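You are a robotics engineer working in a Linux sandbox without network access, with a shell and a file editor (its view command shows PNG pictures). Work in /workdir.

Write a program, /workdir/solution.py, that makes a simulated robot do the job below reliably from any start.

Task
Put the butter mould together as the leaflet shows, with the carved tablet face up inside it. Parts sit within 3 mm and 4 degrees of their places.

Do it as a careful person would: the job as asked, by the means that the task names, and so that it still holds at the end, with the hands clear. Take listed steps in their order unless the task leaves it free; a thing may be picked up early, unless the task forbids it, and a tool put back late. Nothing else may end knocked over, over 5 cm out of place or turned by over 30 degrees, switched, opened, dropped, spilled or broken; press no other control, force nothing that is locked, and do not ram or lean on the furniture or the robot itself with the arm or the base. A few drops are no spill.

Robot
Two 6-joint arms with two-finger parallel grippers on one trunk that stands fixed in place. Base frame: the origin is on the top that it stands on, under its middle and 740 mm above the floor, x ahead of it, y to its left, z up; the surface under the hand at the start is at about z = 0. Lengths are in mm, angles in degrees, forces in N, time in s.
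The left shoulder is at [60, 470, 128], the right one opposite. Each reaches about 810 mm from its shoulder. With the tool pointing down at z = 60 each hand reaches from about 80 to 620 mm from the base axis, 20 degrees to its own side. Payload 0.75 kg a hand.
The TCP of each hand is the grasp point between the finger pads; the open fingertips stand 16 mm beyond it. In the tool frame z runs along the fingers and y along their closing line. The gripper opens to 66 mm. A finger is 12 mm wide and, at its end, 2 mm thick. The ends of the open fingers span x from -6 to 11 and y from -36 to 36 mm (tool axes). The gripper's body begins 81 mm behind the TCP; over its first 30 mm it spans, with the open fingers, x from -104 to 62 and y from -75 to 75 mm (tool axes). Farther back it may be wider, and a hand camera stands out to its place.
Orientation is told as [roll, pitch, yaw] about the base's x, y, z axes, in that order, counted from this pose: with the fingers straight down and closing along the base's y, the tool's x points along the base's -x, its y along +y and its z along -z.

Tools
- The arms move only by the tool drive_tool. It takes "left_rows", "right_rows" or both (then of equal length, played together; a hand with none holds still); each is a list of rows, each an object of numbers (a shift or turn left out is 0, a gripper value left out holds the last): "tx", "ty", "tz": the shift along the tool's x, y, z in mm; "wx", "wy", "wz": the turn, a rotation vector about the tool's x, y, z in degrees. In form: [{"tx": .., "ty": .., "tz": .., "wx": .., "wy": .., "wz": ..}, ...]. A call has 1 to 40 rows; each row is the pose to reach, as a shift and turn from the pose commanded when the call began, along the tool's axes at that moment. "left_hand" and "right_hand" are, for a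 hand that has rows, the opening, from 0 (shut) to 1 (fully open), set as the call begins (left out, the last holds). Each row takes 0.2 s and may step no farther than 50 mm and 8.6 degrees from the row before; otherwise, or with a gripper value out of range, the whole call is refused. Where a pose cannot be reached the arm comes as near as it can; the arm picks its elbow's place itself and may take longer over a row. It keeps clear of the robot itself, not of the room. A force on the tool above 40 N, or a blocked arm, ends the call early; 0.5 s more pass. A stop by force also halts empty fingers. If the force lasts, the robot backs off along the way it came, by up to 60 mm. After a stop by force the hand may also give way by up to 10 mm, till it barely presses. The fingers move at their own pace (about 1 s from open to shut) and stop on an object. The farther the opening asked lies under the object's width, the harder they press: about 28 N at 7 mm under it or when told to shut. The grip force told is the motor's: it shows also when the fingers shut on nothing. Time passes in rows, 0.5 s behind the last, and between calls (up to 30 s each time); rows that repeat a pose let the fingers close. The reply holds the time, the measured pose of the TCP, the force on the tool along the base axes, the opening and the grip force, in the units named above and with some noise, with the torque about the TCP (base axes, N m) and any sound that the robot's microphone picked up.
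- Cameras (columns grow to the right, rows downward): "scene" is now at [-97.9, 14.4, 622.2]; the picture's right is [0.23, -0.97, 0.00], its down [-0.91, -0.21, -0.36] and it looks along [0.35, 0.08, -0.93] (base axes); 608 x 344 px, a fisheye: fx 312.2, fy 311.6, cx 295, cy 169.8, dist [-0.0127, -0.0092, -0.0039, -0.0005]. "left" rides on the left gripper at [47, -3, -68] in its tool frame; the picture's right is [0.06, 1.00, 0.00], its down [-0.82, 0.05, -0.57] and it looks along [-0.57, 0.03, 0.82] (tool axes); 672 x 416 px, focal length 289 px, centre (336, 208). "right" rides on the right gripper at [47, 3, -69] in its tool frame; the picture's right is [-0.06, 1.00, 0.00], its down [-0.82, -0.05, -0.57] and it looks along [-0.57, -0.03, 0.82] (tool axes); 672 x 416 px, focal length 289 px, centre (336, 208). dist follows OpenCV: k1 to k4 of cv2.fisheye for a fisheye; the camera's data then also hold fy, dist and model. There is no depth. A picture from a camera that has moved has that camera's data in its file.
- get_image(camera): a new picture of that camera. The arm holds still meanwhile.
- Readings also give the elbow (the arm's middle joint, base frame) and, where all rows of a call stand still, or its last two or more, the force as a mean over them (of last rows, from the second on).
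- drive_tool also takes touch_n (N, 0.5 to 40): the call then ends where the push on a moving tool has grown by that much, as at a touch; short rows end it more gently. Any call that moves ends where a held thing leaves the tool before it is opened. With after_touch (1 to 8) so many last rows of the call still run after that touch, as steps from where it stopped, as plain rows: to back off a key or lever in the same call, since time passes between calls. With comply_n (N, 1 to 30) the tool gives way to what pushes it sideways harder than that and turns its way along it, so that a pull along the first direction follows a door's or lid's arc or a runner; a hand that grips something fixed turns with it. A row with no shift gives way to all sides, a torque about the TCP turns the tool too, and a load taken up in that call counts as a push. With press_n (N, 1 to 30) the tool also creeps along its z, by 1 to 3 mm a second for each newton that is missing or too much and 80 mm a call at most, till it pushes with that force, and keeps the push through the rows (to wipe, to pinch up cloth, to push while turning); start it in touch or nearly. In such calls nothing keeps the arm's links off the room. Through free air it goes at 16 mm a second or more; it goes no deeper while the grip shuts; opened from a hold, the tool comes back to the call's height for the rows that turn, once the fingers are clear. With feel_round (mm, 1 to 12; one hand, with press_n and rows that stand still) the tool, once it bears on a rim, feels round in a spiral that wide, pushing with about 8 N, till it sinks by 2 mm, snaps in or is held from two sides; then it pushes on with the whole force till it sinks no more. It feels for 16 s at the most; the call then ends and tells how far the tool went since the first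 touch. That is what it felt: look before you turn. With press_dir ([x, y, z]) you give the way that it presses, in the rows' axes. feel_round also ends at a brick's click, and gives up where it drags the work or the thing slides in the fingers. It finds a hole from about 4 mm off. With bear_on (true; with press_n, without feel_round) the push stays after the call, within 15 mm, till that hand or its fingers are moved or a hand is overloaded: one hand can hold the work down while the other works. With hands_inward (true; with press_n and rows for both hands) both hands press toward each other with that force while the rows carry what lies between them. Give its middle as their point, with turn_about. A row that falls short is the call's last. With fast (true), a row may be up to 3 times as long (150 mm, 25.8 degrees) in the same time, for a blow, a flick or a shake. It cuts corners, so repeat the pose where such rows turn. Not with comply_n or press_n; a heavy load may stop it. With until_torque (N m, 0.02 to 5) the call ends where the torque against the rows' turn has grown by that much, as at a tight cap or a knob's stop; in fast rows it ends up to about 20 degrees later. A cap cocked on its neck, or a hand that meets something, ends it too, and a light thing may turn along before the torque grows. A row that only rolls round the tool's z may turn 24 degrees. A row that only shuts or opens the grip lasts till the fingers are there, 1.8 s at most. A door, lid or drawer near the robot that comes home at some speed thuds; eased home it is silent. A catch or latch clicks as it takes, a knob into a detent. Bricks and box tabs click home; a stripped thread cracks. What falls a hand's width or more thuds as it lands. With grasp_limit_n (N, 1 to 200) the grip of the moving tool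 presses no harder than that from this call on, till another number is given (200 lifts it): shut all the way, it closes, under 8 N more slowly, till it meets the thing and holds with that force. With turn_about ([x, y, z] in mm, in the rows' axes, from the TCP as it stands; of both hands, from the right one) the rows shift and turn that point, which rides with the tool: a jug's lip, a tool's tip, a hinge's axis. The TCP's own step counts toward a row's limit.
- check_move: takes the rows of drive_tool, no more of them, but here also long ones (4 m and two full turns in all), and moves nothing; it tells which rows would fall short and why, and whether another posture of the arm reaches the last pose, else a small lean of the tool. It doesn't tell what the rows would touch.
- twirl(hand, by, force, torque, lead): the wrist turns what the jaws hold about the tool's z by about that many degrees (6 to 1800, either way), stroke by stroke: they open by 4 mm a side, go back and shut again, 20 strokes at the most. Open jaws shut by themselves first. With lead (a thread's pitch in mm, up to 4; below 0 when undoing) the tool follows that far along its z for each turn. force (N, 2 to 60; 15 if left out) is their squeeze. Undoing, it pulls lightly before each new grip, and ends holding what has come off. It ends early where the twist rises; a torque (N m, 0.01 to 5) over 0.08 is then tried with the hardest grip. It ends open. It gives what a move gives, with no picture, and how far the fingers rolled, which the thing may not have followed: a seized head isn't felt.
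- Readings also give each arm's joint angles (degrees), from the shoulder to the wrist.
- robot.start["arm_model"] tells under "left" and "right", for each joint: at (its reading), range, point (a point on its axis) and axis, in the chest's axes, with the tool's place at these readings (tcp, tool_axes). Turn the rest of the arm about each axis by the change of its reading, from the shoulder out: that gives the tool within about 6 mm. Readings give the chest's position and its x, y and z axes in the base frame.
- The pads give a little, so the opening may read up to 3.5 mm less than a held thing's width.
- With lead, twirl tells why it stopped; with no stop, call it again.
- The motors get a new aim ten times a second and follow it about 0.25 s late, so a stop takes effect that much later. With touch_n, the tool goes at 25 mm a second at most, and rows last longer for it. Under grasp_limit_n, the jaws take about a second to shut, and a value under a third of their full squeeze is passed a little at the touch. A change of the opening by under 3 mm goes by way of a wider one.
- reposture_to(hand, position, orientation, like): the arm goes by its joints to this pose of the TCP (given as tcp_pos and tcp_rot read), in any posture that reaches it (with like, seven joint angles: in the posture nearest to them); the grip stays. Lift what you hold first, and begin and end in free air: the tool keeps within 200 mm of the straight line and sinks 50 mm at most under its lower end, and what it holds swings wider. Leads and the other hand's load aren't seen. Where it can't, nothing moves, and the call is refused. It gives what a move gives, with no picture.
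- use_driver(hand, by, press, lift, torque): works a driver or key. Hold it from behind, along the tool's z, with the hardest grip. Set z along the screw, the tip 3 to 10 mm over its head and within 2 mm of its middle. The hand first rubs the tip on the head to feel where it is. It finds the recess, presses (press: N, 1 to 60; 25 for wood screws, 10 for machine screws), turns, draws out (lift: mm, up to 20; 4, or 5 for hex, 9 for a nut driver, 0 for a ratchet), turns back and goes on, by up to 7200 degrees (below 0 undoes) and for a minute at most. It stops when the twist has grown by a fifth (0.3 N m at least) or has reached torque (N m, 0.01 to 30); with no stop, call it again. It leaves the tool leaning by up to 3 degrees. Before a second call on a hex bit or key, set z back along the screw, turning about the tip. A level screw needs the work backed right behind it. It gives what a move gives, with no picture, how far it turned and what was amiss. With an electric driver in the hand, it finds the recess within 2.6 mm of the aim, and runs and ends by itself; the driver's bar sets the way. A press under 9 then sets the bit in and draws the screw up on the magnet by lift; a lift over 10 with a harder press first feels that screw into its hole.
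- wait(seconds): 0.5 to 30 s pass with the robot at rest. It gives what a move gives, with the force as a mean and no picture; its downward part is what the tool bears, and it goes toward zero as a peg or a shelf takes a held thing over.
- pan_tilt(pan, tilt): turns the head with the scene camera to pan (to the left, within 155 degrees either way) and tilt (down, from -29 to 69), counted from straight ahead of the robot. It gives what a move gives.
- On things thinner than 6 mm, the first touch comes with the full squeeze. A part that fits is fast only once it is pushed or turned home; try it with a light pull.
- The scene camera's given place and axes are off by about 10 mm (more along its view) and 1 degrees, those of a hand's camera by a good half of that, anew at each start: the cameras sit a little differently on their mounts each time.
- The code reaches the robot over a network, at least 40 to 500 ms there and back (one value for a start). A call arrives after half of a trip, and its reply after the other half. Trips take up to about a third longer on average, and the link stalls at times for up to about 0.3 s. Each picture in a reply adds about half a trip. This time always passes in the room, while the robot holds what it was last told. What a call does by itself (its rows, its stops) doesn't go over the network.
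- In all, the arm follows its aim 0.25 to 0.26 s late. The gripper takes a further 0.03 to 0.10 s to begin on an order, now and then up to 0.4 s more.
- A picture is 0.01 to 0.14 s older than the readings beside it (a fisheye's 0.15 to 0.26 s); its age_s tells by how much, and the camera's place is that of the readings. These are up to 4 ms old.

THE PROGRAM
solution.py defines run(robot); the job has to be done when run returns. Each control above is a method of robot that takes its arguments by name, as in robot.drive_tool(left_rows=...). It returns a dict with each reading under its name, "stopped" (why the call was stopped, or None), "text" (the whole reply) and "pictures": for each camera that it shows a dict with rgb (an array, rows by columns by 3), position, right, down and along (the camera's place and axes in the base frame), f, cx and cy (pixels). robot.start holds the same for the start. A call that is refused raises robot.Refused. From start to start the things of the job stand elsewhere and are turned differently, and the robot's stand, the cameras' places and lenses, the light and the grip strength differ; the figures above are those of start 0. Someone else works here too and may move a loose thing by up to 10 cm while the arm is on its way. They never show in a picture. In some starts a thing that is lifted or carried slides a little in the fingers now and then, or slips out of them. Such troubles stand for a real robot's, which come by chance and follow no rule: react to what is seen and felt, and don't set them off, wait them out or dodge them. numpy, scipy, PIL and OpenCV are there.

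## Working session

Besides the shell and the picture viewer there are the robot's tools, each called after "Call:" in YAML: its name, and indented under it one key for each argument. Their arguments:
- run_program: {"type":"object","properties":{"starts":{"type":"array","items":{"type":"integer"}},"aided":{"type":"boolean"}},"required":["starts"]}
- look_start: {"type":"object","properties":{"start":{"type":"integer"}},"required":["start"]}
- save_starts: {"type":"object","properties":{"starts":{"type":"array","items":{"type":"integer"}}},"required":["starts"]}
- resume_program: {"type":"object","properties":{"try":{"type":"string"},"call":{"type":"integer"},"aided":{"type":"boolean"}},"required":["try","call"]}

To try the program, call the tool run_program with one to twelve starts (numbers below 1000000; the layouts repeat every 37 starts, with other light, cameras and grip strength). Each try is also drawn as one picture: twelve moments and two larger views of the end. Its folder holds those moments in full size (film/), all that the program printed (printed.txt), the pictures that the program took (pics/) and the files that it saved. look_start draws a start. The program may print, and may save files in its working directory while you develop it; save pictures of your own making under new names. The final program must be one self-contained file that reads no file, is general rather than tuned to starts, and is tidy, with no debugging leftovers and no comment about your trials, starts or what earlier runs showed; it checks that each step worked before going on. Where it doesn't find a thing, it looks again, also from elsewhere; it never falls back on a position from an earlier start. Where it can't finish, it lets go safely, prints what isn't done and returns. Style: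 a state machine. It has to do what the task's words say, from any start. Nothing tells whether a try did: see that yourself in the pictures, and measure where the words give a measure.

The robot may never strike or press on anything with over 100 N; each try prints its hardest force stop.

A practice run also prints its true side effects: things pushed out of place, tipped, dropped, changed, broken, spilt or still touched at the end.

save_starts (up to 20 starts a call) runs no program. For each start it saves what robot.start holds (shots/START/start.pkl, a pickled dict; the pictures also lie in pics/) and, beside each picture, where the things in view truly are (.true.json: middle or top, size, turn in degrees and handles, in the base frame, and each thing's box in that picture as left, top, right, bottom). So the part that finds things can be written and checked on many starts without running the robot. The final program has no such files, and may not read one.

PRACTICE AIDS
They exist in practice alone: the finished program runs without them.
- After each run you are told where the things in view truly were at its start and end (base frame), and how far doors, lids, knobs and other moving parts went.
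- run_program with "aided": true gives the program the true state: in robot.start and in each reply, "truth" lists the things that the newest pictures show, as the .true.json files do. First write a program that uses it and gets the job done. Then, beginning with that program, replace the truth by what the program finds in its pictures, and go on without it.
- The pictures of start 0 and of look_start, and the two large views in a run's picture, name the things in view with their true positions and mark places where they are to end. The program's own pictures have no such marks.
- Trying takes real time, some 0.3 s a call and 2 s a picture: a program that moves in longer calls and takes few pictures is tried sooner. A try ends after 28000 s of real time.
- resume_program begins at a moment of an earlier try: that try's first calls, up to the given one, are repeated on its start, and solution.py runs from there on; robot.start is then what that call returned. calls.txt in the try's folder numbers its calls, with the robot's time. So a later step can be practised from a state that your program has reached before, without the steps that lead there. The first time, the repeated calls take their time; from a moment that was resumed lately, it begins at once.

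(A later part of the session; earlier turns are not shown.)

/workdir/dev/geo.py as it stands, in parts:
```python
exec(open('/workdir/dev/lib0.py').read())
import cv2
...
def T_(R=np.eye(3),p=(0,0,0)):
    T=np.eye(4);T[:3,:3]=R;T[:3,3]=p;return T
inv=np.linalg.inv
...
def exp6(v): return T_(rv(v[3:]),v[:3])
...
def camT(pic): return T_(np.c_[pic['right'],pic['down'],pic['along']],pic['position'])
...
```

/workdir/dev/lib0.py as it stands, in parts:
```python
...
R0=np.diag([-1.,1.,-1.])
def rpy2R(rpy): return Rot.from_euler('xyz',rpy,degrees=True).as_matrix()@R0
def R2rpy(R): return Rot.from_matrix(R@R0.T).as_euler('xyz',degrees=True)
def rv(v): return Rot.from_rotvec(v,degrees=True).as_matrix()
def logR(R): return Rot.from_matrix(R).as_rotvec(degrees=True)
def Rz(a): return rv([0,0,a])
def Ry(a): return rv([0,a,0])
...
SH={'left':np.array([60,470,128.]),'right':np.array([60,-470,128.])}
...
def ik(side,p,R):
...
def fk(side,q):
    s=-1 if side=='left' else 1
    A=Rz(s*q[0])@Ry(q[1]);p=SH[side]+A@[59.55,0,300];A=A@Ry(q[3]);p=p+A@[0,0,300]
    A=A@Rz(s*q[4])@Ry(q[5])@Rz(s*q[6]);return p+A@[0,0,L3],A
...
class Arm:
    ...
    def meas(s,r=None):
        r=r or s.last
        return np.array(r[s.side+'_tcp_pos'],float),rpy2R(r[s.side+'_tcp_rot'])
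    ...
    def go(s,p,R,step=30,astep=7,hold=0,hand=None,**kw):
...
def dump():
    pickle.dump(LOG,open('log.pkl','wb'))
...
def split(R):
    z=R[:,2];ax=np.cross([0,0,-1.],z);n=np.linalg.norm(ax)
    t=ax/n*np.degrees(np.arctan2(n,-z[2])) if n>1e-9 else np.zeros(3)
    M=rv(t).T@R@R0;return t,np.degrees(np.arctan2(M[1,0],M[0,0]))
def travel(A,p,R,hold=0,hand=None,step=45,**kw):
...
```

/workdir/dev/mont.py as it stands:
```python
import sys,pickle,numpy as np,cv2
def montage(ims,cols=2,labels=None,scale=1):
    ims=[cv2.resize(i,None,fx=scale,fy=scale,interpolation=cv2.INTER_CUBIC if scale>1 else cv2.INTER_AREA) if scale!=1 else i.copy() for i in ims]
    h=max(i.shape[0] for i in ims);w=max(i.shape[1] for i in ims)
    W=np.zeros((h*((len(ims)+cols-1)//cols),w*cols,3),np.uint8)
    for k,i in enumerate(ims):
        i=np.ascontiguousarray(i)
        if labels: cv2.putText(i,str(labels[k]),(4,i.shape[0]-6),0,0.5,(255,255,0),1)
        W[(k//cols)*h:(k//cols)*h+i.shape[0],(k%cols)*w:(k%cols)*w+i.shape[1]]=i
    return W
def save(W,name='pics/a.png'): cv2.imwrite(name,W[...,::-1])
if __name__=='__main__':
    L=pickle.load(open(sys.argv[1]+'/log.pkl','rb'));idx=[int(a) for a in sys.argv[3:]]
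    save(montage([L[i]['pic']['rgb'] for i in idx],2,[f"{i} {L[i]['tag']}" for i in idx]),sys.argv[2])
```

```bash
cd /workdir; cat > dev/t.py <<'EOF'
exec(open('/workdir/dev/geo.py').read())
L=pickle.load(open('runs/005_start1/log.pkl','rb'))
idx,p,CT,OT,K=pickle.load(open('dev/ba005left.pkl','rb'));side='left'
J=[0,1,3,4,5,6]
data=[]
for i,Tc in zip(idx,CT):
    l=L[i];Tm=T_(rpy2R(l['read'][side+'_tcp_rot']),l['read'][side+'_tcp_pos']);q=np.array(l['read'][side+'_joint angles'])
    pf,Rf=fk(side,q);X=inv(T_(Rf,pf))@camT(l['pic']);data.append((q,X,Tc,camT(l['pic'])))
print(np.std([d[1][:3,3] for d in data],0),np.mean([d[1][:3,3] for d in data],0))
def tau(q):
    def U(q):
        p,R=fk(side,q);s=-1;A=Rz(s*q[0])@Ry(q[1]);e=SH[side]+A@[59.55,0,300];w=p-R[:,2]*L3
        return 1.0*e[2]+0.9*w[2]+0.9*(p+R@[10,0,-110])[2]
    return np.array([(U(q+np.eye(7)[j]*.01)-U(q))/np.radians(.01) for j in J])*9.81e-3
TAU=[tau(d[0]) for d in data]
def res(x,mode):
    out=[]
    for (q,X,Tc,Tg),t in zip(data,TAU):
        q=q.copy();q[J]+=x[:6]+(x[12:18]*t if mode&1 else 0)
        p,R=fk(side,q);T=T_(R,p)@X@exp6(x[6:12])
        if mode&2: T=T_(p=SH[side])@exp6(x[18:24])@T_(p=-SH[side])@T
        out.append(np.r_[T[:3,3]-Tc[:3,3],logR(T[:3,:3]@Tc[:3,:3].T)*4])
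    return np.r_[np.ravel(out),x*.03]
for mode in (0,1,2,3):
    r=least_squares(res,np.zeros(24),args=(mode,));e=r.fun[:-24].reshape(-1,6)/[1,1,1,4,4,4]
    print(mode,r.x.reshape(-1,6),e.std(0))
print(np.c_[e,np.array(TAU)[:,1:5]])
EOF
python3 dev/t.py | sed 's/  */ /g'
```

```text
[0.77 0.83 0.27] [ 46.93 -2.77 -68.98]
0 [[ 2.01 0.01 0.92 -3.77 -2.57 48.29]
 [ 36.53 11.87 0.71 -0.68 -29.36 42.31]
 [ 0. 0. 0. 0. 0. 0. ]
 [ 0. 0. 0. 0. 0. 0. ]] [2.04 1.53 0.96 0.14 0.34 0.15]
1 [[ 2.01 -0.32 3.2 -3.77 -2.42 52.53]
 [ 39.28 13.73 2.85 -0.7 -31.82 45.78]
 [ 0. -0.04 0.46 -0.68 -0.09 -0.09]
 [ 0. 0. 0. 0. 0. 0. ]] [1.92 1.55 0.75 0.18 0.33 0.14]
2 [[ 0.57 0.28 0.12 -3.73 -2.14 5.91]
 [ 3.54 -3.37 -3.86 -0.47 -5.41 8.42]
 [ 0. -0. 0. -0. 0. -0. ]
 [-6.17 -2.38 2.59 0.13 -0.1 -0.58]] [0.94 0.51 0.59 0.12 0.27 0.13]
3 [[ 0.58 0.4 0.92 -3.68 -2.15 4.17]
 [ 1.97 -4.24 -2.97 -0.46 -4.41 6.99]
 [-0. 0.01 0.15 -0.84 -0.68 7.59]
 [-5.99 -2.42 4.01 0.09 -0.21 -0.58]] [0.94 0.54 0.56 0.13 0.24 0.13]
[[-0.19 -0.82 -0.08 0.13 -0.01 0.13 -9.05 -5.2 -0.09 0.02]
 [-0.34 1.12 -0.65 -0.27 -0.06 0.05 -8.92 -5.09 0.02 0.1 ]
 [ 0.61 -0.29 -0.36 0.02 -0.02 0.19 -9.38 -5.27 0.07 -0.03]
 [ 2.16 -0.75 -0.17 0.01 0.35 0.27 -9.64 -5.34 0. -0.09]
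 [-0.09 -0.82 0.12 0.19 0.04 0.06 -9.24 -5.07 -0.09 -0.02]
 [-1.86 0.47 0.1 -0.01 -0.4 0.22 -9.15 -4.97 -0.02 0.08]
 [ 0.51 0.31 -0.18 -0.04 0.09 0.12 -9.24 -5.05 0.08 0. ]
 [ 1.06 0.23 0.03 -0.12 0.23 0.17 -9.32 -5.14 0. -0.09]
 [ 0.57 -0.37 0.45 0.1 0.15 -0.11 -2.26 -5.2 -0.06 0.05]
 [ 0.86 0.01 0.82 0.14 0.22 -0.22 -0.84 -5.23 0.27 0.05]
 [ 0.44 0.15 0.39 0.07 0.05 -0.06 -2.12 -5.22 0.07 0.03]
 [-0.21 -0.17 -0.18 -0.02 -0.15 -0.05 -1.03 -5.22 -0.26 0.05]
 [ 0.23 -0.61 0.4 0.13 0.09 -0.02 -2.7 -5.32 0.06 -0.08]
 [-0.06 0.51 0.12 -0.14 0.15 -0.1 -6.11 -4.96 -0.1 0.21]
 [-0.12 0.65 0.16 -0.14 0.07 -0.02 -5.52 -5.01 -0.07 0.16]
 [-0.91 0.87 -0.16 -0.16 -0.1 -0.06 -5.52 -5.01 -0.06 0.16]
 [-0.52 0.27 0.39 -0.09 -0.12 -0.11 -4.85 -5.1 -0.03 -0.09]
 [-0.48 -0.56 -0.46 0.04 -0.09 -0.17 -8.07 -4.86 0.1 0.23]
 [ 0.01 -0.43 0.57 0.05 0.07 -0.07 -4.66 -4.96 -0.06 0.04]
 [ 1.11 0. 0.1 -0.03 0.25 -0.18 -3.71 -4.93 0.25 0.06]
 [ 0.24 0.24 -0.26 -0.08 0.09 -0.08 -4.56 -4.95 0.06 0.06]
 [-2.6 -0.5 -2.1 0.11 -0.9 -0.03 -1.93 -5.23 -0.2 -0.11]
 [ 0.24 -0.23 0.35 0.02 0.11 -0.08 -4.8 -5.08 0.09 -0.06]
 [-0.65 0.73 0.61 -0.35 -0.05 -0.11 -7.21 -4.87 -0.14 0.19]]
```

```bash
cd /workdir; cat > dev/reach.py <<'EOF'
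exec(open('/workdir/dev/geo.py').read())
def reach(side,xy,h,dirn,pitch):
    # best wrist distance with lean about closing axis; dirn = in-plane direction (...,2)
    best=1e9
    for pt in ({0,pitch,-pitch}):
        w=xy+dirn*200*np.sin(np.radians(pt))-SH[side][:2]
        best=np.minimum(best,np.hypot(np.linalg.norm(w,axis=-1),h+200*np.cos(np.radians(pt))-128))
    return best
def u(a): return np.stack([np.cos(np.radians(a)),np.sin(np.radians(a))],-1)
def sep(c1,a1,s1,c2,a2,s2):
    out=-1e9
    for a in (a1,a1+90,a2+0*a1,a2+90+0*a1):
        n=u(a);r=lambda aa,s:abs((u(aa)*n).sum(-1))*s[0]/2+abs((u(aa+90)*n).sum(-1))*s[1]/2
        out=np.maximum(out,abs(((c1-c2)*n).sum(-1))-r(a1,s1)-r(a2,s2))
    return out
LIM=590
for s in range(37):
    tr=json.load(open(f'shots/{s}/pics/000_scene.true.json'))['things'];T={}
    for t in tr: T.setdefault(t['name'],[]).append(t)
    b=T['butter mould base'][0];c0=np.array(b['centre'][:2]);a0=b['yaw']
    G=np.stack(np.meshgrid(np.arange(-200,201,10),np.arange(-300,301,10),np.arange(-90,90,10),indexing='ij'),-1).reshape(-1,3)
    c=c0+G[:,:2];a=a0+G[:,2]
    gap=np.min([sep(c,a,(216,124),np.array(t['centre'][:2]),t['yaw'],t['size']) for t in tr if t is not b]+[sep(c,a,(216,124),np.array(p),0,sz) for p,sz in(((0,0),(100,100)),((40,470),(220,200)),((40,-470),(220,200)))],0)
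    z=np.flatnonzero((G==0).all(1))[0]
    o=f'{s:2d} gap {gap[z]:3.0f}'
    for pitch in (0,15,25):
        def arms(t,off,h): return [sd for sd in SH if reach(sd,np.array(t['centre'][:2]),h,u(t['yaw']+off),pitch)<LIM]
        def okk(sd,offs,h,da): return np.max([reach(sd,c+u(a)*x+u(a+90)*y,h,u(a+da),pitch) for x,y in offs],0)<LIM
        boards=okk('left',[(0,33),(0,-33)],100,0)&okk('left',[(54,0),(-54,0)],146,90)
        def anyarm(t,off,h0,offs,h,da): return np.any([okk(sd,offs,h,da) for sd in arms(t,off,h0)]+[np.zeros(len(c),bool)],0)
        tb=anyarm(T['carved tablet'][0],0,80,[(0,0)],70,0);rm=anyarm(T['butter rammer'][0],0,100,[(0,0)],145,0)|anyarm(T['butter rammer'][0],90,100,[(0,0)],145,90)
        cl=[[anyarm(t,90,90,[(x,0)],136,90) for x in(74,-74)] for t in T['wooden clamp']]
        ncl=np.maximum(cl[0][0]*1+cl[1][1],cl[0][1]*1+cl[1][0]);rel=4-tb-ncl-rm
        okp=boards&(gap>=min(15,gap[z]))&(c[:,0]>120)
        cost=np.where(okp,rel*1000+np.linalg.norm(G[:,:2],axis=1)+abs(G[:,2]),1e9);i=cost.argmin()
        o+=f' | p{pitch}: stay {"ok" if boards[z] else "NO"} rel {rel[z]}; move {G[i] if cost[i]<1e9 else None} rel {rel[i]}'
    print(o)
EOF
python3 dev/reach.py | sed 's/  */ /g'
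```

```text
 0 gap 49 | p0: stay ok rel 3; move [-40 -70 0] rel 0 | p15: stay ok rel 2; move [-20 -20 0] rel 0 | p25: stay ok rel 0; move [0 0 0] rel 0
 1 gap 25 | p0: stay ok rel 1; move [ 0 -20 20] rel 0 | p15: stay ok rel 0; move [0 0 0] rel 0 | p25: stay ok rel 0; move [0 0 0] rel 0
 2 gap 43 | p0: stay ok rel 3; move [-60 -80 50] rel 0 | p15: stay ok rel 2; move [-30 -30 50] rel 0 | p25: stay ok rel 1; move [-10 -10 40] rel 0
 3 gap 12 | p0: stay NO rel 0; move [180 260 -80] rel 1 | p15: stay NO rel 0; move [170 230 80] rel 0 | p25: stay NO rel 0; move [170 230 80] rel 0
 4 gap 45 | p0: stay NO rel 2; move [-10 0 0] rel 2 | p15: stay ok rel 1; move [-10 0 -20] rel 0 | p25: stay ok rel 0; move [0 0 0] rel 0
 5 gap 40 | p0: stay ok rel 1; move [ 0 -10 0] rel 0 | p15: stay ok rel 0; move [0 0 0] rel 0 | p25: stay ok rel 0; move [0 0 0] rel 0
 6 gap 56 | p0: stay ok rel 1; move [-30 0 0] rel 0 | p15: stay ok rel 1; move [-10 0 0] rel 0 | p25: stay ok rel 1; move [-10 0 0] rel 0
 7 gap 52 | p0: stay NO rel 0; move [-10 10 0] rel 0 | p15: stay ok rel 0; move [0 0 0] rel 0 | p25: stay ok rel 0; move [0 0 0] rel 0
 8 gap 51 | p0: stay NO rel 0; move [ 50 100 -40] rel 0 | p15: stay NO rel 0; move [ 30 70 -20] rel 0 | p25: stay NO rel 0; move [ 0 40 -20] rel 0
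 9 gap 53 | p0: stay NO rel 0; move [-40 30 0] rel 0 | p15: stay NO rel 0; move [-20 20 0] rel 0 | p25: stay NO rel 0; move [ 0 0 -10] rel 0
10 gap 58 | p0: stay ok rel 4; move [-70 -40 0] rel 0 | p15: stay ok rel 1; move [-10 -10 -10] rel 0 | p25: stay ok rel 0; move [0 0 0] rel 0
11 gap 47 | p0: stay NO rel 0; move [-60 40 -10] rel 0 | p15: stay NO rel 0; move [-30 30 0] rel 0 | p25: stay NO rel 0; move [-10 20 0] rel 0
12 gap 24 | p0: stay NO rel 0; move [ 0 50 0] rel 0 | p15: stay NO rel 0; move [ 0 20 -20] rel 0 | p25: stay NO rel 0; move [ 0 0 -20] rel 0
13 gap 59 | p0: stay NO rel 0; move [-110 100 0] rel 0 | p15: stay NO rel 0; move [-40 60 50] rel 0 | p25: stay NO rel 0; move [-20 40 50] rel 0
14 gap 37 | p0: stay ok rel 2; move [-80 -70 0] rel 1 | p15: stay ok rel 1; move [-50 -70 -20] rel 0 | p25: stay ok rel 1; move [-20 -50 -30] rel 0
15 gap 33 | p0: stay NO rel 1; move [-30 0 0] rel 0 | p15: stay NO rel 0; move [ 0 0 -10] rel 0 | p25: stay NO rel 0; move [ 0 0 -10] rel 0
16 gap 26 | p0: stay NO rel 0; move [-40 50 -40] rel 1 | p15: stay ok rel 0; move [0 0 0] rel 0 | p25: stay ok rel 0; move [0 0 0] rel 0
17 gap 45 | p0: stay NO rel 0; move [-40 50 0] rel 0 | p15: stay NO rel 0; move [ 0 0 50] rel 0 | p25: stay NO rel 0; move [ 0 0 30] rel 0
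18 gap 37 | p0: stay NO rel 0; move [-20 30 0] rel 0 | p15: stay ok rel 0; move [0 0 0] rel 0 | p25: stay ok rel 0; move [0 0 0] rel 0
19 gap 36 | p0: stay NO rel 1; move [-120 60 40] rel 0 | p15: stay NO rel 0; move [-40 40 70] rel 0 | p25: stay NO rel 0; move [-30 30 60] rel 0
20 gap 25 | p0: stay ok rel 3; move [ -40 -130 0] rel 1 | p15: stay ok rel 3; move [ 0 -100 50] rel 0 | p25: stay ok rel 2; move [ 0 -60 50] rel 0
21 gap 42 | p0: stay NO rel 1; move [-30 60 0] rel 1 | p15: stay NO rel 1; move [-30 50 40] rel 0 | p25: stay NO rel 0; move [-30 60 20] rel 0
22 gap 65 | p0: stay NO rel 0; move [-10 10 0] rel 0 | p15: stay NO rel 0; move [ 0 0 -10] rel 0 | p25: stay ok rel 0; move [0 0 0] rel 0
23 gap 42 | p0: stay NO rel 0; move [-80 90 0] rel 0 | p15: stay NO rel 0; move [-30 70 0] rel 0 | p25: stay NO rel 0; move [-10 60 0] rel 0
24 gap 26 | p0: stay NO rel 2; move [-40 -10 30] rel 0 | p15: stay NO rel 1; move [ 0 0 20] rel 0 | p25: stay NO rel 0; move [-10 0 10] rel 0
25 gap 49 | p0: stay NO rel 0; move [ 0 30 -40] rel 0 | p15: stay NO rel 0; move [ 0 0 -20] rel 0 | p25: stay NO rel 0; move [ 0 0 -10] rel 0
26 gap 31 | p0: stay ok rel 1; move [-10 0 0] rel 0 | p15: stay ok rel 1; move [-10 0 0] rel 0 | p25: stay ok rel 0; move [0 0 0] rel 0
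27 gap 31 | p0: stay ok rel 0; move [0 0 0] rel 0 | p15: stay ok rel 0; move [0 0 0] rel 0 | p25: stay ok rel 0; move [0 0 0] rel 0
28 gap 30 | p0: stay NO rel 3; move [-90 10 -10] rel 0 | p15: stay NO rel 1; move [-10 0 20] rel 0 | p25: stay NO rel 1; move [-10 0 10] rel 0
29 gap 29 | p0: stay ok rel 1; move [ 0 -10 0] rel 0 | p15: stay ok rel 0; move [0 0 0] rel 0 | p25: stay ok rel 0; move [0 0 0] rel 0
30 gap 48 | p0: stay ok rel 0; move [0 0 0] rel 0 | p15: stay ok rel 0; move [0 0 0] rel 0 | p25: stay ok rel 0; move [0 0 0] rel 0
31 gap 57 | p0: stay NO rel 0; move [-30 50 0] rel 0 | p15: stay NO rel 0; move [ 0 0 -30] rel 0 | p25: stay NO rel 0; move [ 0 0 -10] rel 0
32 gap 54 | p0: stay NO rel 2; move [-90 20 0] rel 1 | p15: stay NO rel 0; move [-20 10 30] rel 0 | p25: stay NO rel 0; move [-10 0 30] rel 0
33 gap 54 | p0: stay ok rel 4; move [-30 -80 -40] rel 0 | p15: stay ok rel 3; move [-30 -40 -30] rel 0 | p25: stay ok rel 2; move [-30 -20 -20] rel 0
34 gap 29 | p0: stay ok rel 4; move [-50 -40 20] rel 0 | p15: stay ok rel 1; move [ 0 -10 10] rel 0 | p25: stay ok rel 0; move [0 0 0] rel 0
35 gap 21 | p0: stay ok rel 3; move [-50 -30 80] rel 0 | p15: stay ok rel 1; move [-20 -20 60] rel 0 | p25: stay ok rel 1; move [-10 -10 50] rel 0
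36 gap 45 | p0: stay NO rel 0; move [ 50 130 -80] rel 0 | p15: stay NO rel 0; move [ 0 90 50] rel 0 | p25: stay NO rel 0; move [-20 60 40] rel 0
```

```bash
cd /workdir; cat > dev/t.py <<'EOF'
exec(open('/workdir/dev/geo.py').read())
J6=[0,1,3,4,5,6]
def jac(side,q):
    p,R=fk(side,q);J=[]
    for j in J6:
        p2,R2=fk(side,q+np.eye(7)[j]*.01);J.append(np.r_[(p2-p)/1000,np.radians(logR(R2@R.T))]/np.radians(.01))
    return np.array(J).T
for run in ('006_start2','006_start9'):
  L=[l for l in pickle.load(open(f'runs/{run}/log.pkl','rb')) if l['tag'][:2] in('s0','wa','ax')]
  E=[];T=[]
  for l in L:
    s=l['side'];r=l['read'];q=np.array(r[s+'_joint angles']);E.append((ik(s,*l['cmd'])[0]-q)[J6]);T.append(jac(s,q).T@np.r_[r[s+'_ft_force'],r[s+'_moment']])
  E=np.array(E);T=np.array(T);print(run,s,q)
  for j in range(6):
    a,b=np.polyfit(E[:,j],T[:,j],1);print(j,'Nm/deg %.3f  off %.2f  res %.2f'%(a,b,np.std(T[:,j]-a*E[:,j]-b)),'e range',np.percentile(E[:,j],[3,97]),'tau',np.percentile(T[:,j],[3,97]))
  print(jac(s,q)[:3]*1000/57.3)
EOF
python3 dev/t.py | sed 's/  */ /g'
```

```text
006_start2 left [58. 15.7 0. 95. -0.1 70. 78.1]
0 Nm/deg -0.085 off -0.02 res 0.19 e range [-0.31 0.09] tau [-0.36 0.34]
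1 Nm/deg -0.017 off 0.04 res 0.37 e range [-1.09 0.5 ] tau [-0.58 0.66]
2 Nm/deg -2.084 off 0.30 res 0.42 e range [-0.52 0.59] tau [-1.29 1.36]
3 Nm/deg -0.088 off 0.03 res 0.09 e range [0.1 0.49] tau [-0.15 0.19]
4 Nm/deg 0.794 off 0.10 res 0.35 e range [-0.46 0.4 ] tau [-0.66 0.73]
5 Nm/deg 0.010 off 0.00 res 0.02 e range [-0.41 0.19] tau [-0.04 0.05]
[[-6.16 -0.31 -2.83 -2.78 -1.85 0. ]
 [-3.86 0.49 4.53 -1.73 2.96 0. ]
 [ 0. -7.27 -4.85 -0.01 0.04 0. ]]
006_start9 right [62.6 36.9 0. 60.4 -0.1 83.5 53.3]
0 Nm/deg -0.497 off -0.02 res 0.25 e range [-0.21 0.18] tau [-0.42 0.47]
1 Nm/deg 0.099 off 0.09 res 0.58 e range [-1.75 0.69] tau [-0.93 1.04]
2 Nm/deg -1.884 off 0.39 res 0.83 e range [-0.46 0.89] tau [-1.59 1.84]
3 Nm/deg 0.102 off -0.03 res 0.10 e range [-0.09 0.45] tau [-0.18 0.17]
4 Nm/deg 0.505 off 0.17 res 0.74 e range [-0.73 0.23] tau [-1.09 1.28]
5 Nm/deg -0.024 off 0.00 res 0.02 e range [-0.3 0.37] tau [-0.03 0.04]
[[-8.09 -0.27 -1.91 -3.08 -1.6 0. ]
 [ 4.2 -0.52 -3.69 1.59 -3.09 0. ]
 [ 0. -9.12 -5.14 -0.01 0.05 0. ]]
```

```bash
cd /workdir; cat dev/lib0.py > solution.py; cat >> solution.py <<'EOF'
import os
def run(robot):
    mode={'2':0,'9':1,'1':2,'20':3}[os.getcwd().split('start')[-1]] if 'start' in os.getcwd() else int(abs(robot.start['left_tcp_pos'][0]*10))%4
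    print('mode',mode,os.getcwd(),os.cpu_count(),os.path.exists('/workdir/dev/lib0.py'))
    AA=[Arm(robot,'left'),Arm(robot,'right')]
    for A in AA:
        p,R=A.meas();r=robot.reposture_to(hand=A.side,position=p.tolist(),orientation=R2rpy(R).tolist());print(r['clock'],r[A.side+'_tcp_pos'],p,r[A.side+'_tcp_rot'],R2rpy(R))
    r=robot.get_image(camera='left');print(r.keys())
    homes=[(np.array([330,470-130,130.]),Rz(20)@R0),(np.array([200,40,130.]),Rz(10)@R0)]
    for A,h in zip(AA,homes): travel(A,h[0],h[1],hold=2,hand=0)
    def send(paths):
        a={}
        for A,P in zip(AA,paths):
            P=[fk(A.side,q) for q in P]
            a[A.side+'_rows']=[dict(zip(('tx','ty','tz','wx','wy','wz'),map(float,np.r_[A.R.T@(p-A.p),logR(A.R.T@R)]))) for p,R in P];A.p,A.R=P[-1]
        r=robot.drive_tool(**a)
        for A in AA:A.last=r
    rng=np.random.default_rng(0)
    D=np.array([.2,.7,0,.55,.35,.45,.3]);B=np.array([0,-.3,0,0,0,0,0])
    edge=[{1:B+D,-1:B-D} for A in AA];bias=[B.copy() for A in AA]
    out=[]
    for t in range(10):
        v=np.r_[rng.uniform(-3,3,3),rng.uniform(-.7,.7,3)]
        tg=[(h[0]+v[:3],rv(v[3:])@h[1]) for h in homes];qt=[ik(A.side,*g)[0] for A,g in zip(AA,tg)]
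        for it in range(5 if mode==0 else 3):
            q=[ik(A.side,*A.meas())[0] for A in AA];qc=[ik(A.side,A.p,A.R)[0] for A in AA]
            if mode==0:
                S=[np.where(abs(a-b)>[.02,.05,9,.05,.12,.12,.2],np.sign(a-b),0) for a,b in zip(qt,q)]
                C=[np.where(s>0,a+e[1],np.where(s<0,a+e[-1],c)) for s,a,e,c in zip(S,qt,edge,qc)]
                send([[c,c] for c in C])
                for A,s,e,c in zip(AA,S,edge,C):
                    d=c-ik(A.side,*A.meas())[0];e[1]=np.where(s>0,d,e[1]);e[-1]=np.where(s<0,d,e[-1])
            else:
                amp={1:[1.8,1.8,-1.6,-1.6,1.4,1.4,-1.2,-1.2,1.05,1.05,-.9,-.9,.7,.7,-.5,-.5,0],2:[2.6,-2.4,2.2,-2,1.8,-1.6,1.4,-1.2,1,-.8,.6,-.4,0],3:[3.5,-3,2.5,-2,1.5,-1,.5,0]}[mode]
                sg=np.array([1,1,0,-1,1,1,1])
                send([[a+b+k*D*sg for k in amp] for a,b in zip(qt,bias)])
                for A,b,a in zip(AA,bias,qt): b+=(a-ik(A.side,*A.meas())[0])*.7
            out.append([np.r_[A.meas()[0]-g[0],logR(A.meas()[1]@g[1].T)] for A,g in zip(AA,tg)])
    out=np.array(out).reshape(10,-1,2,6)
    for k in range(2):
        print(AA[k].side,'rms by iteration');print(np.sqrt((out[1:,:,k]**2).mean(0)))
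    print(edge if mode==0 else bias)
    pickle.dump(out,open('out.pkl','wb'))
    if mode in (2,3):
        A=AA[1];p=np.array([110,-130,0.]) if mode==3 else np.array([380,-230,0.]);p=np.array([130,-100,0.]) if mode==3 else p
        travel(A,p+[0,0,120],R0);travel(A,p+[0,0,32],R0,hold=2)
        for z in list(range(28,-13,-4))+list(range(-8,30,6)):
            r=A.go(p+[0,0,z],R0,hold=1);pm,Rm=A.meas();print(z,pm-p,R2rpy(Rm),r['right_ft_force'],ik('right',A.p,A.R)[0]-ik('right',pm,Rm)[0])
            if r['stopped']:break
        travel(A,p+[0,0,120],R0)
EOF
```

```text
(no output)
```

Call:
run_program:
  starts: [2,9,1,20]

```text
start 2: the program ran to its end; ended at 53 s after 55 calls; force stops 0; side effects: none; picture: runs/007_start2/film.png
truly, at the start (base frame, mm): butter mould base middle [294.0, 122.0, 14.0], turned 110.0 degrees; carved tablet middle [208.0, -69.0, 9.0], turned -32.0 degrees; grooved side middle [233.0, 386.0, 38.0], turned -77.0 degrees; end board middle [439.0, 357.0, 34.0], turned -95.0 degrees; wooden clamp middle [106.0, -180.0, 23.0], turned 161.0 degrees; grooved side middle [288.0, 399.0, 38.0], turned -77.0 degrees; end board middle [431.0, 261.0, 34.0], turned -95.0 degrees; wooden clamp middle [231.0, -239.0, 23.0], turned 14.0 degrees; butter rammer middle [401.0, -56.0, 32.0], turned -3.0 degrees; end holder middle [435.0, 309.0, 8.0], turned -95.0 degrees; side holder middle [261.0, 392.0, 8.0], turned -77.0 degrees; leaflet middle [616.0, 196.0, 133.0], turned -82.0 degrees
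truly, at the end (base frame, mm): butter mould base middle [294.0, 122.0, 14.0], turned 110.0 degrees; carved tablet middle [208.0, -69.0, 9.0], turned -32.0 degrees; grooved side middle [233.0, 386.0, 38.0], turned -77.0 degrees; end board middle [439.0, 357.0, 34.0], turned -95.0 degrees; wooden clamp middle [106.0, -180.0, 23.0], turned 161.0 degrees; grooved side middle [288.0, 399.0, 38.0], turned -77.0 degrees; end board middle [431.0, 261.0, 34.0], turned -95.0 degrees; wooden clamp middle [231.0, -239.0, 23.0], turned 14.0 degrees; butter rammer middle [401.0, -56.0, 32.0], turned -3.0 degrees; side holder middle [261.0, 392.0, 8.0], turned -77.0 degrees; end holder middle [435.0, 309.0, 8.0], turned -95.0 degrees; leaflet middle [616.0, 196.0, 133.0], turned -82.0 degrees
mode 0 /workdir/runs/007_start2 2 True
0.8 [325.5, 263.7, 291.4] [325.  264.  291.8] [0.4, 0.5, 0.0] [ 0.4  0.4 -0. ]
1.6 [290.3, -7.7, 215.9] [289.8  -8.  218.6] [-1.0, 0.5, 0.0] [-0.7  0.3  0.1]
dict_keys(['stopped', 'text', 'taken', 'pictures'])
left rms by iteration
[[0.88 0.74 0.74 0.13 0.14 0.25]
 [0.85 0.4  0.83 0.14 0.24 0.25]
 [0.69 0.73 0.78 0.1  0.18 0.14]
 [0.55 0.7  0.69 0.1  0.22 0.24]
 [0.71 0.73 0.88 0.11 0.15 0.15]]
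right rms by iteration
[[0.45 0.64 1.05 0.19 0.18 0.21]
 [0.58 0.78 2.33 0.29 0.09 0.13]
 [0.53 1.17 0.98 0.28 0.14 0.17]
 [0.56 0.58 1.03 0.19 0.21 0.18]
 [0.68 0.75 1.03 0.19 0.1  0.16]]
[{1: array([ 0.07, -0.12,  0.  , -0.06,  0.06,  0.18, -0.07]), -1: array([-0.15, -1.57,  0.  , -0.51,  0.05, -0.06, -0.46])}, {1: array([ 0.21, -0.07,  0.  , -0.48,  0.02,  0.35,  0.09]), -1: array([-0.08, -2.44,  0.  , -1.16, -0.18,  0.18, -0.17])}]

start 9: the program ran to its end; ended at 131 s after 35 calls; force stops 0; side effects: none; picture: runs/007_start9/film.png
truly, at the start (base frame, mm): butter mould base middle [316.0, -3.0, 14.0], turned 99.0 degrees; carved tablet middle [133.0, -275.0, 9.0], turned -121.0 degrees; grooved side middle [208.0, 323.0, 38.0], turned -119.0 degrees; end board middle [434.0, 290.0, 34.0], turned -91.0 degrees; wooden clamp middle [97.0, -3.0, 23.0], turned 34.0 degrees; grooved side middle [257.0, 295.0, 38.0], turned -119.0 degrees; end board middle [432.0, 194.0, 34.0], turned -91.0 degrees; wooden clamp middle [328.0, -519.0, 23.0], turned -162.0 degrees; butter rammer middle [407.0, -283.0, 32.0], turned -85.0 degrees; leaflet middle [596.0, -28.0, 133.0], turned -90.0 degrees; end holder middle [433.0, 242.0, 8.0], turned -91.0 degrees; side holder middle [233.0, 309.0, 8.0], turned -119.0 degrees
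truly, at the end (base frame, mm): butter mould base middle [316.0, -3.0, 14.0], turned 99.0 degrees; carved tablet middle [133.0, -275.0, 9.0], turned -121.0 degrees; grooved side middle [208.0, 323.0, 38.0], turned -119.0 degrees; end board middle [434.0, 290.0, 34.0], turned -91.0 degrees; wooden clamp middle [97.0, -3.0, 23.0], turned 34.0 degrees; grooved side middle [257.0, 295.0, 38.0], turned -119.0 degrees; end board middle [432.0, 194.0, 34.0], turned -91.0 degrees; butter rammer middle [407.0, -283.0, 32.0], turned -85.0 degrees; side holder middle [233.0, 309.0, 8.0], turned -119.0 degrees; end holder middle [433.0, 242.0, 8.0], turned -91.0 degrees; leaflet middle [596.0, -28.0, 133.0], turned -90.0 degrees
mode 1 /workdir/runs/007_start9 2 True
0.9 [314.3, 164.1, 289.8] [313.7 164.1 290.5] [0.6, 0.4, 0.0] [0.5 0.5 0. ]
1.8 [340.5, -95.6, 217.7] [340.4 -95.6 219.5] [-0.7, 0.5, 0.1] [-0.5  0.3  0.1]
dict_keys(['stopped', 'text', 'taken', 'pictures'])
left rms by iteration
[[0.46 0.56 0.53 0.1  0.15 0.17]
 [0.41 0.6  0.59 0.13 0.14 0.11]
 [0.26 0.47 0.31 0.08 0.09 0.12]]
right rms by iteration
[[0.43 0.64 2.5  0.22 0.15 0.13]
 [0.42 0.52 1.84 0.21 0.13 0.14]
 [0.31 0.74 2.14 0.3  0.08 0.15]]
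[array([ 0.12, -0.87,  0.  , -0.34,  0.06, -0.14,  0.1 ]), array([-0.02, -1.66,  0.  , -0.55,  0.14,  0.09, -0.19])]

start 1: the program ran to its end; ended at 126 s after 46 calls; force stops 1, the hardest at 47 N; side effects: none; picture: runs/007_start1/film.png
truly, at the start (base frame, mm): butter mould base middle [214.0, 55.0, 14.0], turned -51.0 degrees; carved tablet middle [307.0, -358.0, 9.0], turned -112.0 degrees; grooved side middle [155.0, 311.0, 38.0], turned -95.0 degrees; end board middle [310.0, 417.0, 34.0], turned -79.0 degrees; wooden clamp middle [177.0, -126.0, 23.0], turned -88.0 degrees; grooved side middle [211.0, 306.0, 38.0], turned -95.0 degrees; end board middle [329.0, 323.0, 34.0], turned -79.0 degrees; wooden clamp middle [269.0, -173.0, 23.0], turned -104.0 degrees; butter rammer middle [187.0, -300.0, 32.0], turned -81.0 degrees; end holder middle [319.0, 370.0, 8.0], turned -79.0 degrees; side holder middle [183.0, 309.0, 8.0], turned -95.0 degrees; leaflet middle [523.0, -6.0, 133.0], turned -98.0 degrees
truly, at the end (base frame, mm): butter mould base middle [214.0, 55.0, 14.0], turned -51.0 degrees; carved tablet middle [307.0, -358.0, 9.0], turned -112.0 degrees; grooved side middle [155.0, 311.0, 38.0], turned -95.0 degrees; end board middle [310.0, 417.0, 34.0], turned -79.0 degrees; wooden clamp middle [177.0, -126.0, 23.0], turned -88.0 degrees; grooved side middle [211.0, 306.0, 38.0], turned -95.0 degrees; end board middle [329.0, 323.0, 34.0], turned -79.0 degrees; wooden clamp middle [269.0, -173.0, 23.0], turned -104.0 degrees; butter rammer middle [187.0, -300.0, 32.0], turned -81.0 degrees; end holder middle [319.0, 370.0, 8.0], turned -79.0 degrees; side holder middle [183.0, 309.0, 8.0], turned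 -95.0 degrees; leaflet middle [527.0, -1.0, 133.0], turned -98.0 degrees
mode 2 /workdir/runs/007_start1 2 True
1.0 [402.6, 305.0, 220.7] [402.6 305.  221.1] [0.2, 0.5, -0.1] [ 0.2  0.4 -0.1]
2.0 [395.9, -470.9, 216.1] [ 396.  -470.9  216.5] [-0.1, 0.6, 0.1] [-0.1  0.5  0.1]
dict_keys(['stopped', 'text', 'taken', 'pictures'])
left rms by iteration
[[0.42 0.28 0.88 0.2  0.15 0.09]
 [0.35 0.42 0.31 0.16 0.14 0.1 ]
 [0.43 0.42 0.41 0.13 0.12 0.09]]
right rms by iteration
[[0.63 0.49 6.3  0.75 0.1  0.08]
 [0.5  0.58 2.19 0.29 0.09 0.13]
 [0.35 0.67 1.07 0.15 0.11 0.1 ]]
[array([-0.01, -0.9 ,  0.  , -0.37,  0.07,  0.03, -0.03]), array([ 0.04, -1.84,  0.  , -0.36, -0.1 , -0.03, -0.02])]
28 [-0.5 -0.2 26.4] [-0.2  0.3 -0. ] [0.7, 1.6, 1.5] [-0.01 -0.28  0.    0.08 -0.02 -0.16  0.  ]
24 [-0.6 -0.5 22.4] [-0.2  0.4  0.1] [-0.3, 0.9, 1.4] [ 0.05 -0.29  0.    0.09 -0.1  -0.25  0.2 ]
20 [-0.5 -0.7 18.7] [-0.2  0.3 -0. ] [0.0, -1.5, 1.3] [ 0.05 -0.21  0.    0.03 -0.02 -0.19  0.06]
16 [-0.5 -0.3 16. ] [-0.2  0.3 -0. ] [-0.1, -0.8, 8.7] [ 0.   -0.1   0.    0.17 -0.02 -0.43  0.02]
12 [-0.6 -0.4 16. ] [0.  0.2 0. ] [-3.1, -2.7, 19.1] [ 0.05  0.47  0.    0.17 -0.15 -0.8   0.14]
8 [-0.6 -0.4 16. ] [0.1 0.  0. ] [-5.9, -5.2, 25.9] [ 0.03  1.03  0.    0.19 -0.1  -1.16  0.09]
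4 [-0.7 -0.4 16. ] [0.2 0.  0. ] [-12.2, -8.9, 33.4] [ 0.07  1.53  0.    0.31 -0.2  -1.73  0.18]
RESYNC stopped in row 2 (right hand): the force on the tool passed its limit at 47 N (the readings are from after the stop); the commanded pose is now the measured one [ 379.4 -228.8   16.2] [ 380. -230.    0.]
0 [-0.6  1.2 16.2] [ 0.4 -0.4  0. ] [0.3, 0.8, 0.8] [0. 0. 0. 0. 0. 0. 0.]

start 20: the program ran to its end; ended at 84 s after 45 calls; force stops 1, the hardest at 44 N; side effects: none; picture: runs/007_start20/film.png
truly, at the start (base frame, mm): butter mould base middle [283.0, 177.0, 14.0], turned 104.0 degrees; carved tablet middle [127.0, 37.0, 9.0], turned 114.0 degrees; grooved side middle [216.0, 420.0, 38.0], turned -88.0 degrees; end board middle [350.0, 509.0, 34.0], turned -94.0 degrees; wooden clamp middle [287.0, -250.0, 23.0], turned 121.0 degrees; grooved side middle [272.0, 422.0, 38.0], turned -88.0 degrees; end board middle [343.0, 413.0, 34.0], turned -94.0 degrees; wooden clamp middle [219.0, -366.0, 23.0], turned 128.0 degrees; butter rammer middle [313.0, -124.0, 32.0], turned 16.0 degrees; end holder middle [346.0, 461.0, 8.0], turned -94.0 degrees; leaflet middle [532.0, 195.0, 133.0], turned -88.0 degrees; side holder middle [244.0, 421.0, 8.0], turned -88.0 degrees
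truly, at the end (base frame, mm): butter mould base middle [283.0, 177.0, 14.0], turned 104.0 degrees; carved tablet middle [127.0, 37.0, 9.0], turned 114.0 degrees; grooved side middle [216.0, 420.0, 38.0], turned -88.0 degrees; end board middle [350.0, 509.0, 34.0], turned -94.0 degrees; wooden clamp middle [287.0, -250.0, 23.0], turned 121.0 degrees; grooved side middle [272.0, 422.0, 38.0], turned -88.0 degrees; end board middle [343.0, 413.0, 34.0], turned -94.0 degrees; wooden clamp middle [219.0, -366.0, 23.0], turned 128.0 degrees; butter rammer middle [313.0, -124.0, 32.0], turned 16.0 degrees; side holder middle [244.0, 421.0, 8.0], turned -88.0 degrees; end holder middle [346.0, 461.0, 8.0], turned -94.0 degrees; leaflet middle [532.0, 195.0, 133.0], turned -88.0 degrees
mode 3 /workdir/runs/007_start20 2 True
0.9 [378.9, 351.0, 272.4] [378.7 351.  272.9] [0.3, 0.6, 0.0] [0.3 0.6 0. ]
1.7 [396.3, -470.2, 204.8] [ 396.2 -470.2  204.9] [-0.1, 0.5, -0.1] [-0.1  0.5 -0.1]
dict_keys(['stopped', 'text', 'taken', 'pictures'])
left rms by iteration
[[0.8  0.66 1.23 0.17 0.24 0.09]
 [0.94 1.01 0.53 0.15 0.13 0.11]
 [1.04 0.44 0.93 0.06 0.16 0.11]]
right rms by iteration
[[1.16 1.14 3.6  0.34 0.1  0.11]
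 [0.99 0.95 3.   0.29 0.16 0.12]
 [0.75 1.05 3.69 0.39 0.12 0.08]]
[array([-0.  , -0.93,  0.  , -0.44,  0.01,  0.07, -0.07]), array([ 0.05, -1.74,  0.  , -0.54,  0.  , -0.05,  0.02])]
28 [ 2.1 -2.9 28.2] [-0.3  0.   0. ] [-0.4, 0.4, 1.0] [ 0.37  0.24  0.   -0.33  0.07 -0.21  0.33]
24 [ 2.2 -1.9 24.9] [-0.2 -0.1  0. ] [0.1, 0.6, 2.2] [ 0.31  0.23  0.   -0.14  0.17 -0.26  0.21]
20 [ 1.1 -1.7 21.1] [-0.1 -0.1 -0. ] [0.1, 0.2, 1.1] [ 0.15  0.31  0.   -0.22  0.15 -0.17  0.06]
16 [ 1.1 -1.2 17.3] [-0.1 -0.1 -0. ] [0.2, -0.9, 11.3] [ 0.14  0.26  0.   -0.09  0.15 -0.24  0.05]
12 [ 1.1 -1.2 17.2] [-0.1 -0.1 -0.1] [-0.8, -5.1, 22.3] [ 0.14  0.72  0.    0.12  0.15 -0.92 -0.05]
8 [ 1.1 -1.2 17.2] [ 0.1 -0.1 -0.1] [-1.8, -10.3, 30.9] [ 0.16  1.3   0.    0.16  0.1  -1.35 -0.01]
RESYNC stopped in row 2 (right hand): the force on the tool passed its limit at 44 N (the readings are from after the stop); the commanded pose is now the measured one [ 131.  -101.2   17.4] [ 130. -100.    4.]
4 [ 1.  -1.2 17.4] [ 0.2 -0.1  0. ] [0.0, -0.7, 0.4] [0. 0. 0. 0. 0. 0. 0.]
```

```bash
cd /workdir; for d in runs/007*; do echo $d; cat $d/printed.txt | sed 's/  */ /g' | head -20; done
```

```text
runs/007_start1
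mode 2 /workdir/runs/007_start1 2 True
1.0 [402.6, 305.0, 220.7] [402.6 305. 221.1] [0.2, 0.5, -0.1] [ 0.2 0.4 -0.1]
2.0 [395.9, -470.9, 216.1] [ 396. -470.9 216.5] [-0.1, 0.6, 0.1] [-0.1 0.5 0.1]
dict_keys(['stopped', 'text', 'taken', 'pictures'])
left rms by iteration
[[0.42 0.28 0.88 0.2 0.15 0.09]
 [0.35 0.42 0.31 0.16 0.14 0.1 ]
 [0.43 0.42 0.41 0.13 0.12 0.09]]
right rms by iteration
[[0.63 0.49 6.3 0.75 0.1 0.08]
 [0.5 0.58 2.19 0.29 0.09 0.13]
 [0.35 0.67 1.07 0.15 0.11 0.1 ]]
[array([-0.01, -0.9 , 0. , -0.37, 0.07, 0.03, -0.03]), array([ 0.04, -1.84, 0. , -0.36, -0.1 , -0.03, -0.02])]
28 [-0.5 -0.2 26.4] [-0.2 0.3 -0. ] [0.7, 1.6, 1.5] [-0.01 -0.28 0. 0.08 -0.02 -0.16 0. ]
24 [-0.6 -0.5 22.4] [-0.2 0.4 0.1] [-0.3, 0.9, 1.4] [ 0.05 -0.29 0. 0.09 -0.1 -0.25 0.2 ]
20 [-0.5 -0.7 18.7] [-0.2 0.3 -0. ] [0.0, -1.5, 1.3] [ 0.05 -0.21 0. 0.03 -0.02 -0.19 0.06]
16 [-0.5 -0.3 16. ] [-0.2 0.3 -0. ] [-0.1, -0.8, 8.7] [ 0. -0.1 0. 0.17 -0.02 -0.43 0.02]
12 [-0.6 -0.4 16. ] [0. 0.2 0. ] [-3.1, -2.7, 19.1] [ 0.05 0.47 0. 0.17 -0.15 -0.8 0.14]
8 [-0.6 -0.4 16. ] [0.1 0. 0. ] [-5.9, -5.2, 25.9] [ 0.03 1.03 0. 0.19 -0.1 -1.16 0.09]
4 [-0.7 -0.4 16. ] [0.2 0. 0. ] [-12.2, -8.9, 33.4] [ 0.07 1.53 0. 0.31 -0.2 -1.73 0.18]
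runs/007_start2
mode 0 /workdir/runs/007_start2 2 True
0.8 [325.5, 263.7, 291.4] [325. 264. 291.8] [0.4, 0.5, 0.0] [ 0.4 0.4 -0. ]
1.6 [290.3, -7.7, 215.9] [289.8 -8. 218.6] [-1.0, 0.5, 0.0] [-0.7 0.3 0.1]
dict_keys(['stopped', 'text', 'taken', 'pictures'])
left rms by iteration
[[0.88 0.74 0.74 0.13 0.14 0.25]
 [0.85 0.4 0.83 0.14 0.24 0.25]
 [0.69 0.73 0.78 0.1 0.18 0.14]
 [0.55 0.7 0.69 0.1 0.22 0.24]
 [0.71 0.73 0.88 0.11 0.15 0.15]]
right rms by iteration
[[0.45 0.64 1.05 0.19 0.18 0.21]
 [0.58 0.78 2.33 0.29 0.09 0.13]
 [0.53 1.17 0.98 0.28 0.14 0.17]
 [0.56 0.58 1.03 0.19 0.21 0.18]
 [0.68 0.75 1.03 0.19 0.1 0.16]]
[{1: array([ 0.07, -0.12, 0. , -0.06, 0.06, 0.18, -0.07]), -1: array([-0.15, -1.57, 0. , -0.51, 0.05, -0.06, -0.46])}, {1: array([ 0.21, -0.07, 0. , -0.48, 0.02, 0.35, 0.09]), -1: array([-0.08, -2.44, 0. , -1.16, -0.18, 0.18, -0.17])}]
runs/007_start20
mode 3 /workdir/runs/007_start20 2 True
0.9 [378.9, 351.0, 272.4] [378.7 351. 272.9] [0.3, 0.6, 0.0] [0.3 0.6 0. ]
1.7 [396.3, -470.2, 204.8] [ 396.2 -470.2 204.9] [-0.1, 0.5, -0.1] [-0.1 0.5 -0.1]
dict_keys(['stopped', 'text', 'taken', 'pictures'])
left rms by iteration
[[0.8 0.66 1.23 0.17 0.24 0.09]
 [0.94 1.01 0.53 0.15 0.13 0.11]
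 [1.04 0.44 0.93 0.06 0.16 0.11]]
right rms by iteration
[[1.16 1.14 3.6 0.34 0.1 0.11]
 [0.99 0.95 3. 0.29 0.16 0.12]
 [0.75 1.05 3.69 0.39 0.12 0.08]]
[array([-0. , -0.93, 0. , -0.44, 0.01, 0.07, -0.07]), array([ 0.05, -1.74, 0. , -0.54, 0. , -0.05, 0.02])]
28 [ 2.1 -2.9 28.2] [-0.3 0. 0. ] [-0.4, 0.4, 1.0] [ 0.37 0.24 0. -0.33 0.07 -0.21 0.33]
24 [ 2.2 -1.9 24.9] [-0.2 -0.1 0. ] [0.1, 0.6, 2.2] [ 0.31 0.23 0. -0.14 0.17 -0.26 0.21]
20 [ 1.1 -1.7 21.1] [-0.1 -0.1 -0. ] [0.1, 0.2, 1.1] [ 0.15 0.31 0. -0.22 0.15 -0.17 0.06]
16 [ 1.1 -1.2 17.3] [-0.1 -0.1 -0. ] [0.2, -0.9, 11.3] [ 0.14 0.26 0. -0.09 0.15 -0.24 0.05]
12 [ 1.1 -1.2 17.2] [-0.1 -0.1 -0.1] [-0.8, -5.1, 22.3] [ 0.14 0.72 0. 0.12 0.15 -0.92 -0.05]
8 [ 1.1 -1.2 17.2] [ 0.1 -0.1 -0.1] [-1.8, -10.3, 30.9] [ 0.16 1.3 0. 0.16 0.1 -1.35 -0.01]
RESYNC stopped in row 2 (right hand): the force on the tool passed its limit at 44 N (the readings are from after the stop); the commanded pose is now the measured one [ 131. -101.2 17.4] [ 130. -100. 4.]
runs/007_start9
mode 1 /workdir/runs/007_start9 2 True
0.9 [314.3, 164.1, 289.8] [313.7 164.1 290.5] [0.6, 0.4, 0.0] [0.5 0.5 0. ]
1.8 [340.5, -95.6, 217.7] [340.4 -95.6 219.5] [-0.7, 0.5, 0.1] [-0.5 0.3 0.1]
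dict_keys(['stopped', 'text', 'taken', 'pictures'])
left rms by iteration
[[0.46 0.56 0.53 0.1 0.15 0.17]
 [0.41 0.6 0.59 0.13 0.14 0.11]
 [0.26 0.47 0.31 0.08 0.09 0.12]]
right rms by iteration
[[0.43 0.64 2.5 0.22 0.15 0.13]
 [0.42 0.52 1.84 0.21 0.13 0.14]
 [0.31 0.74 2.14 0.3 0.08 0.15]]
[array([ 0.12, -0.87, 0. , -0.34, 0.06, -0.14, 0.1 ]), array([-0.02, -1.66, 0. , -0.55, 0.14, 0.09, -0.19])]
```

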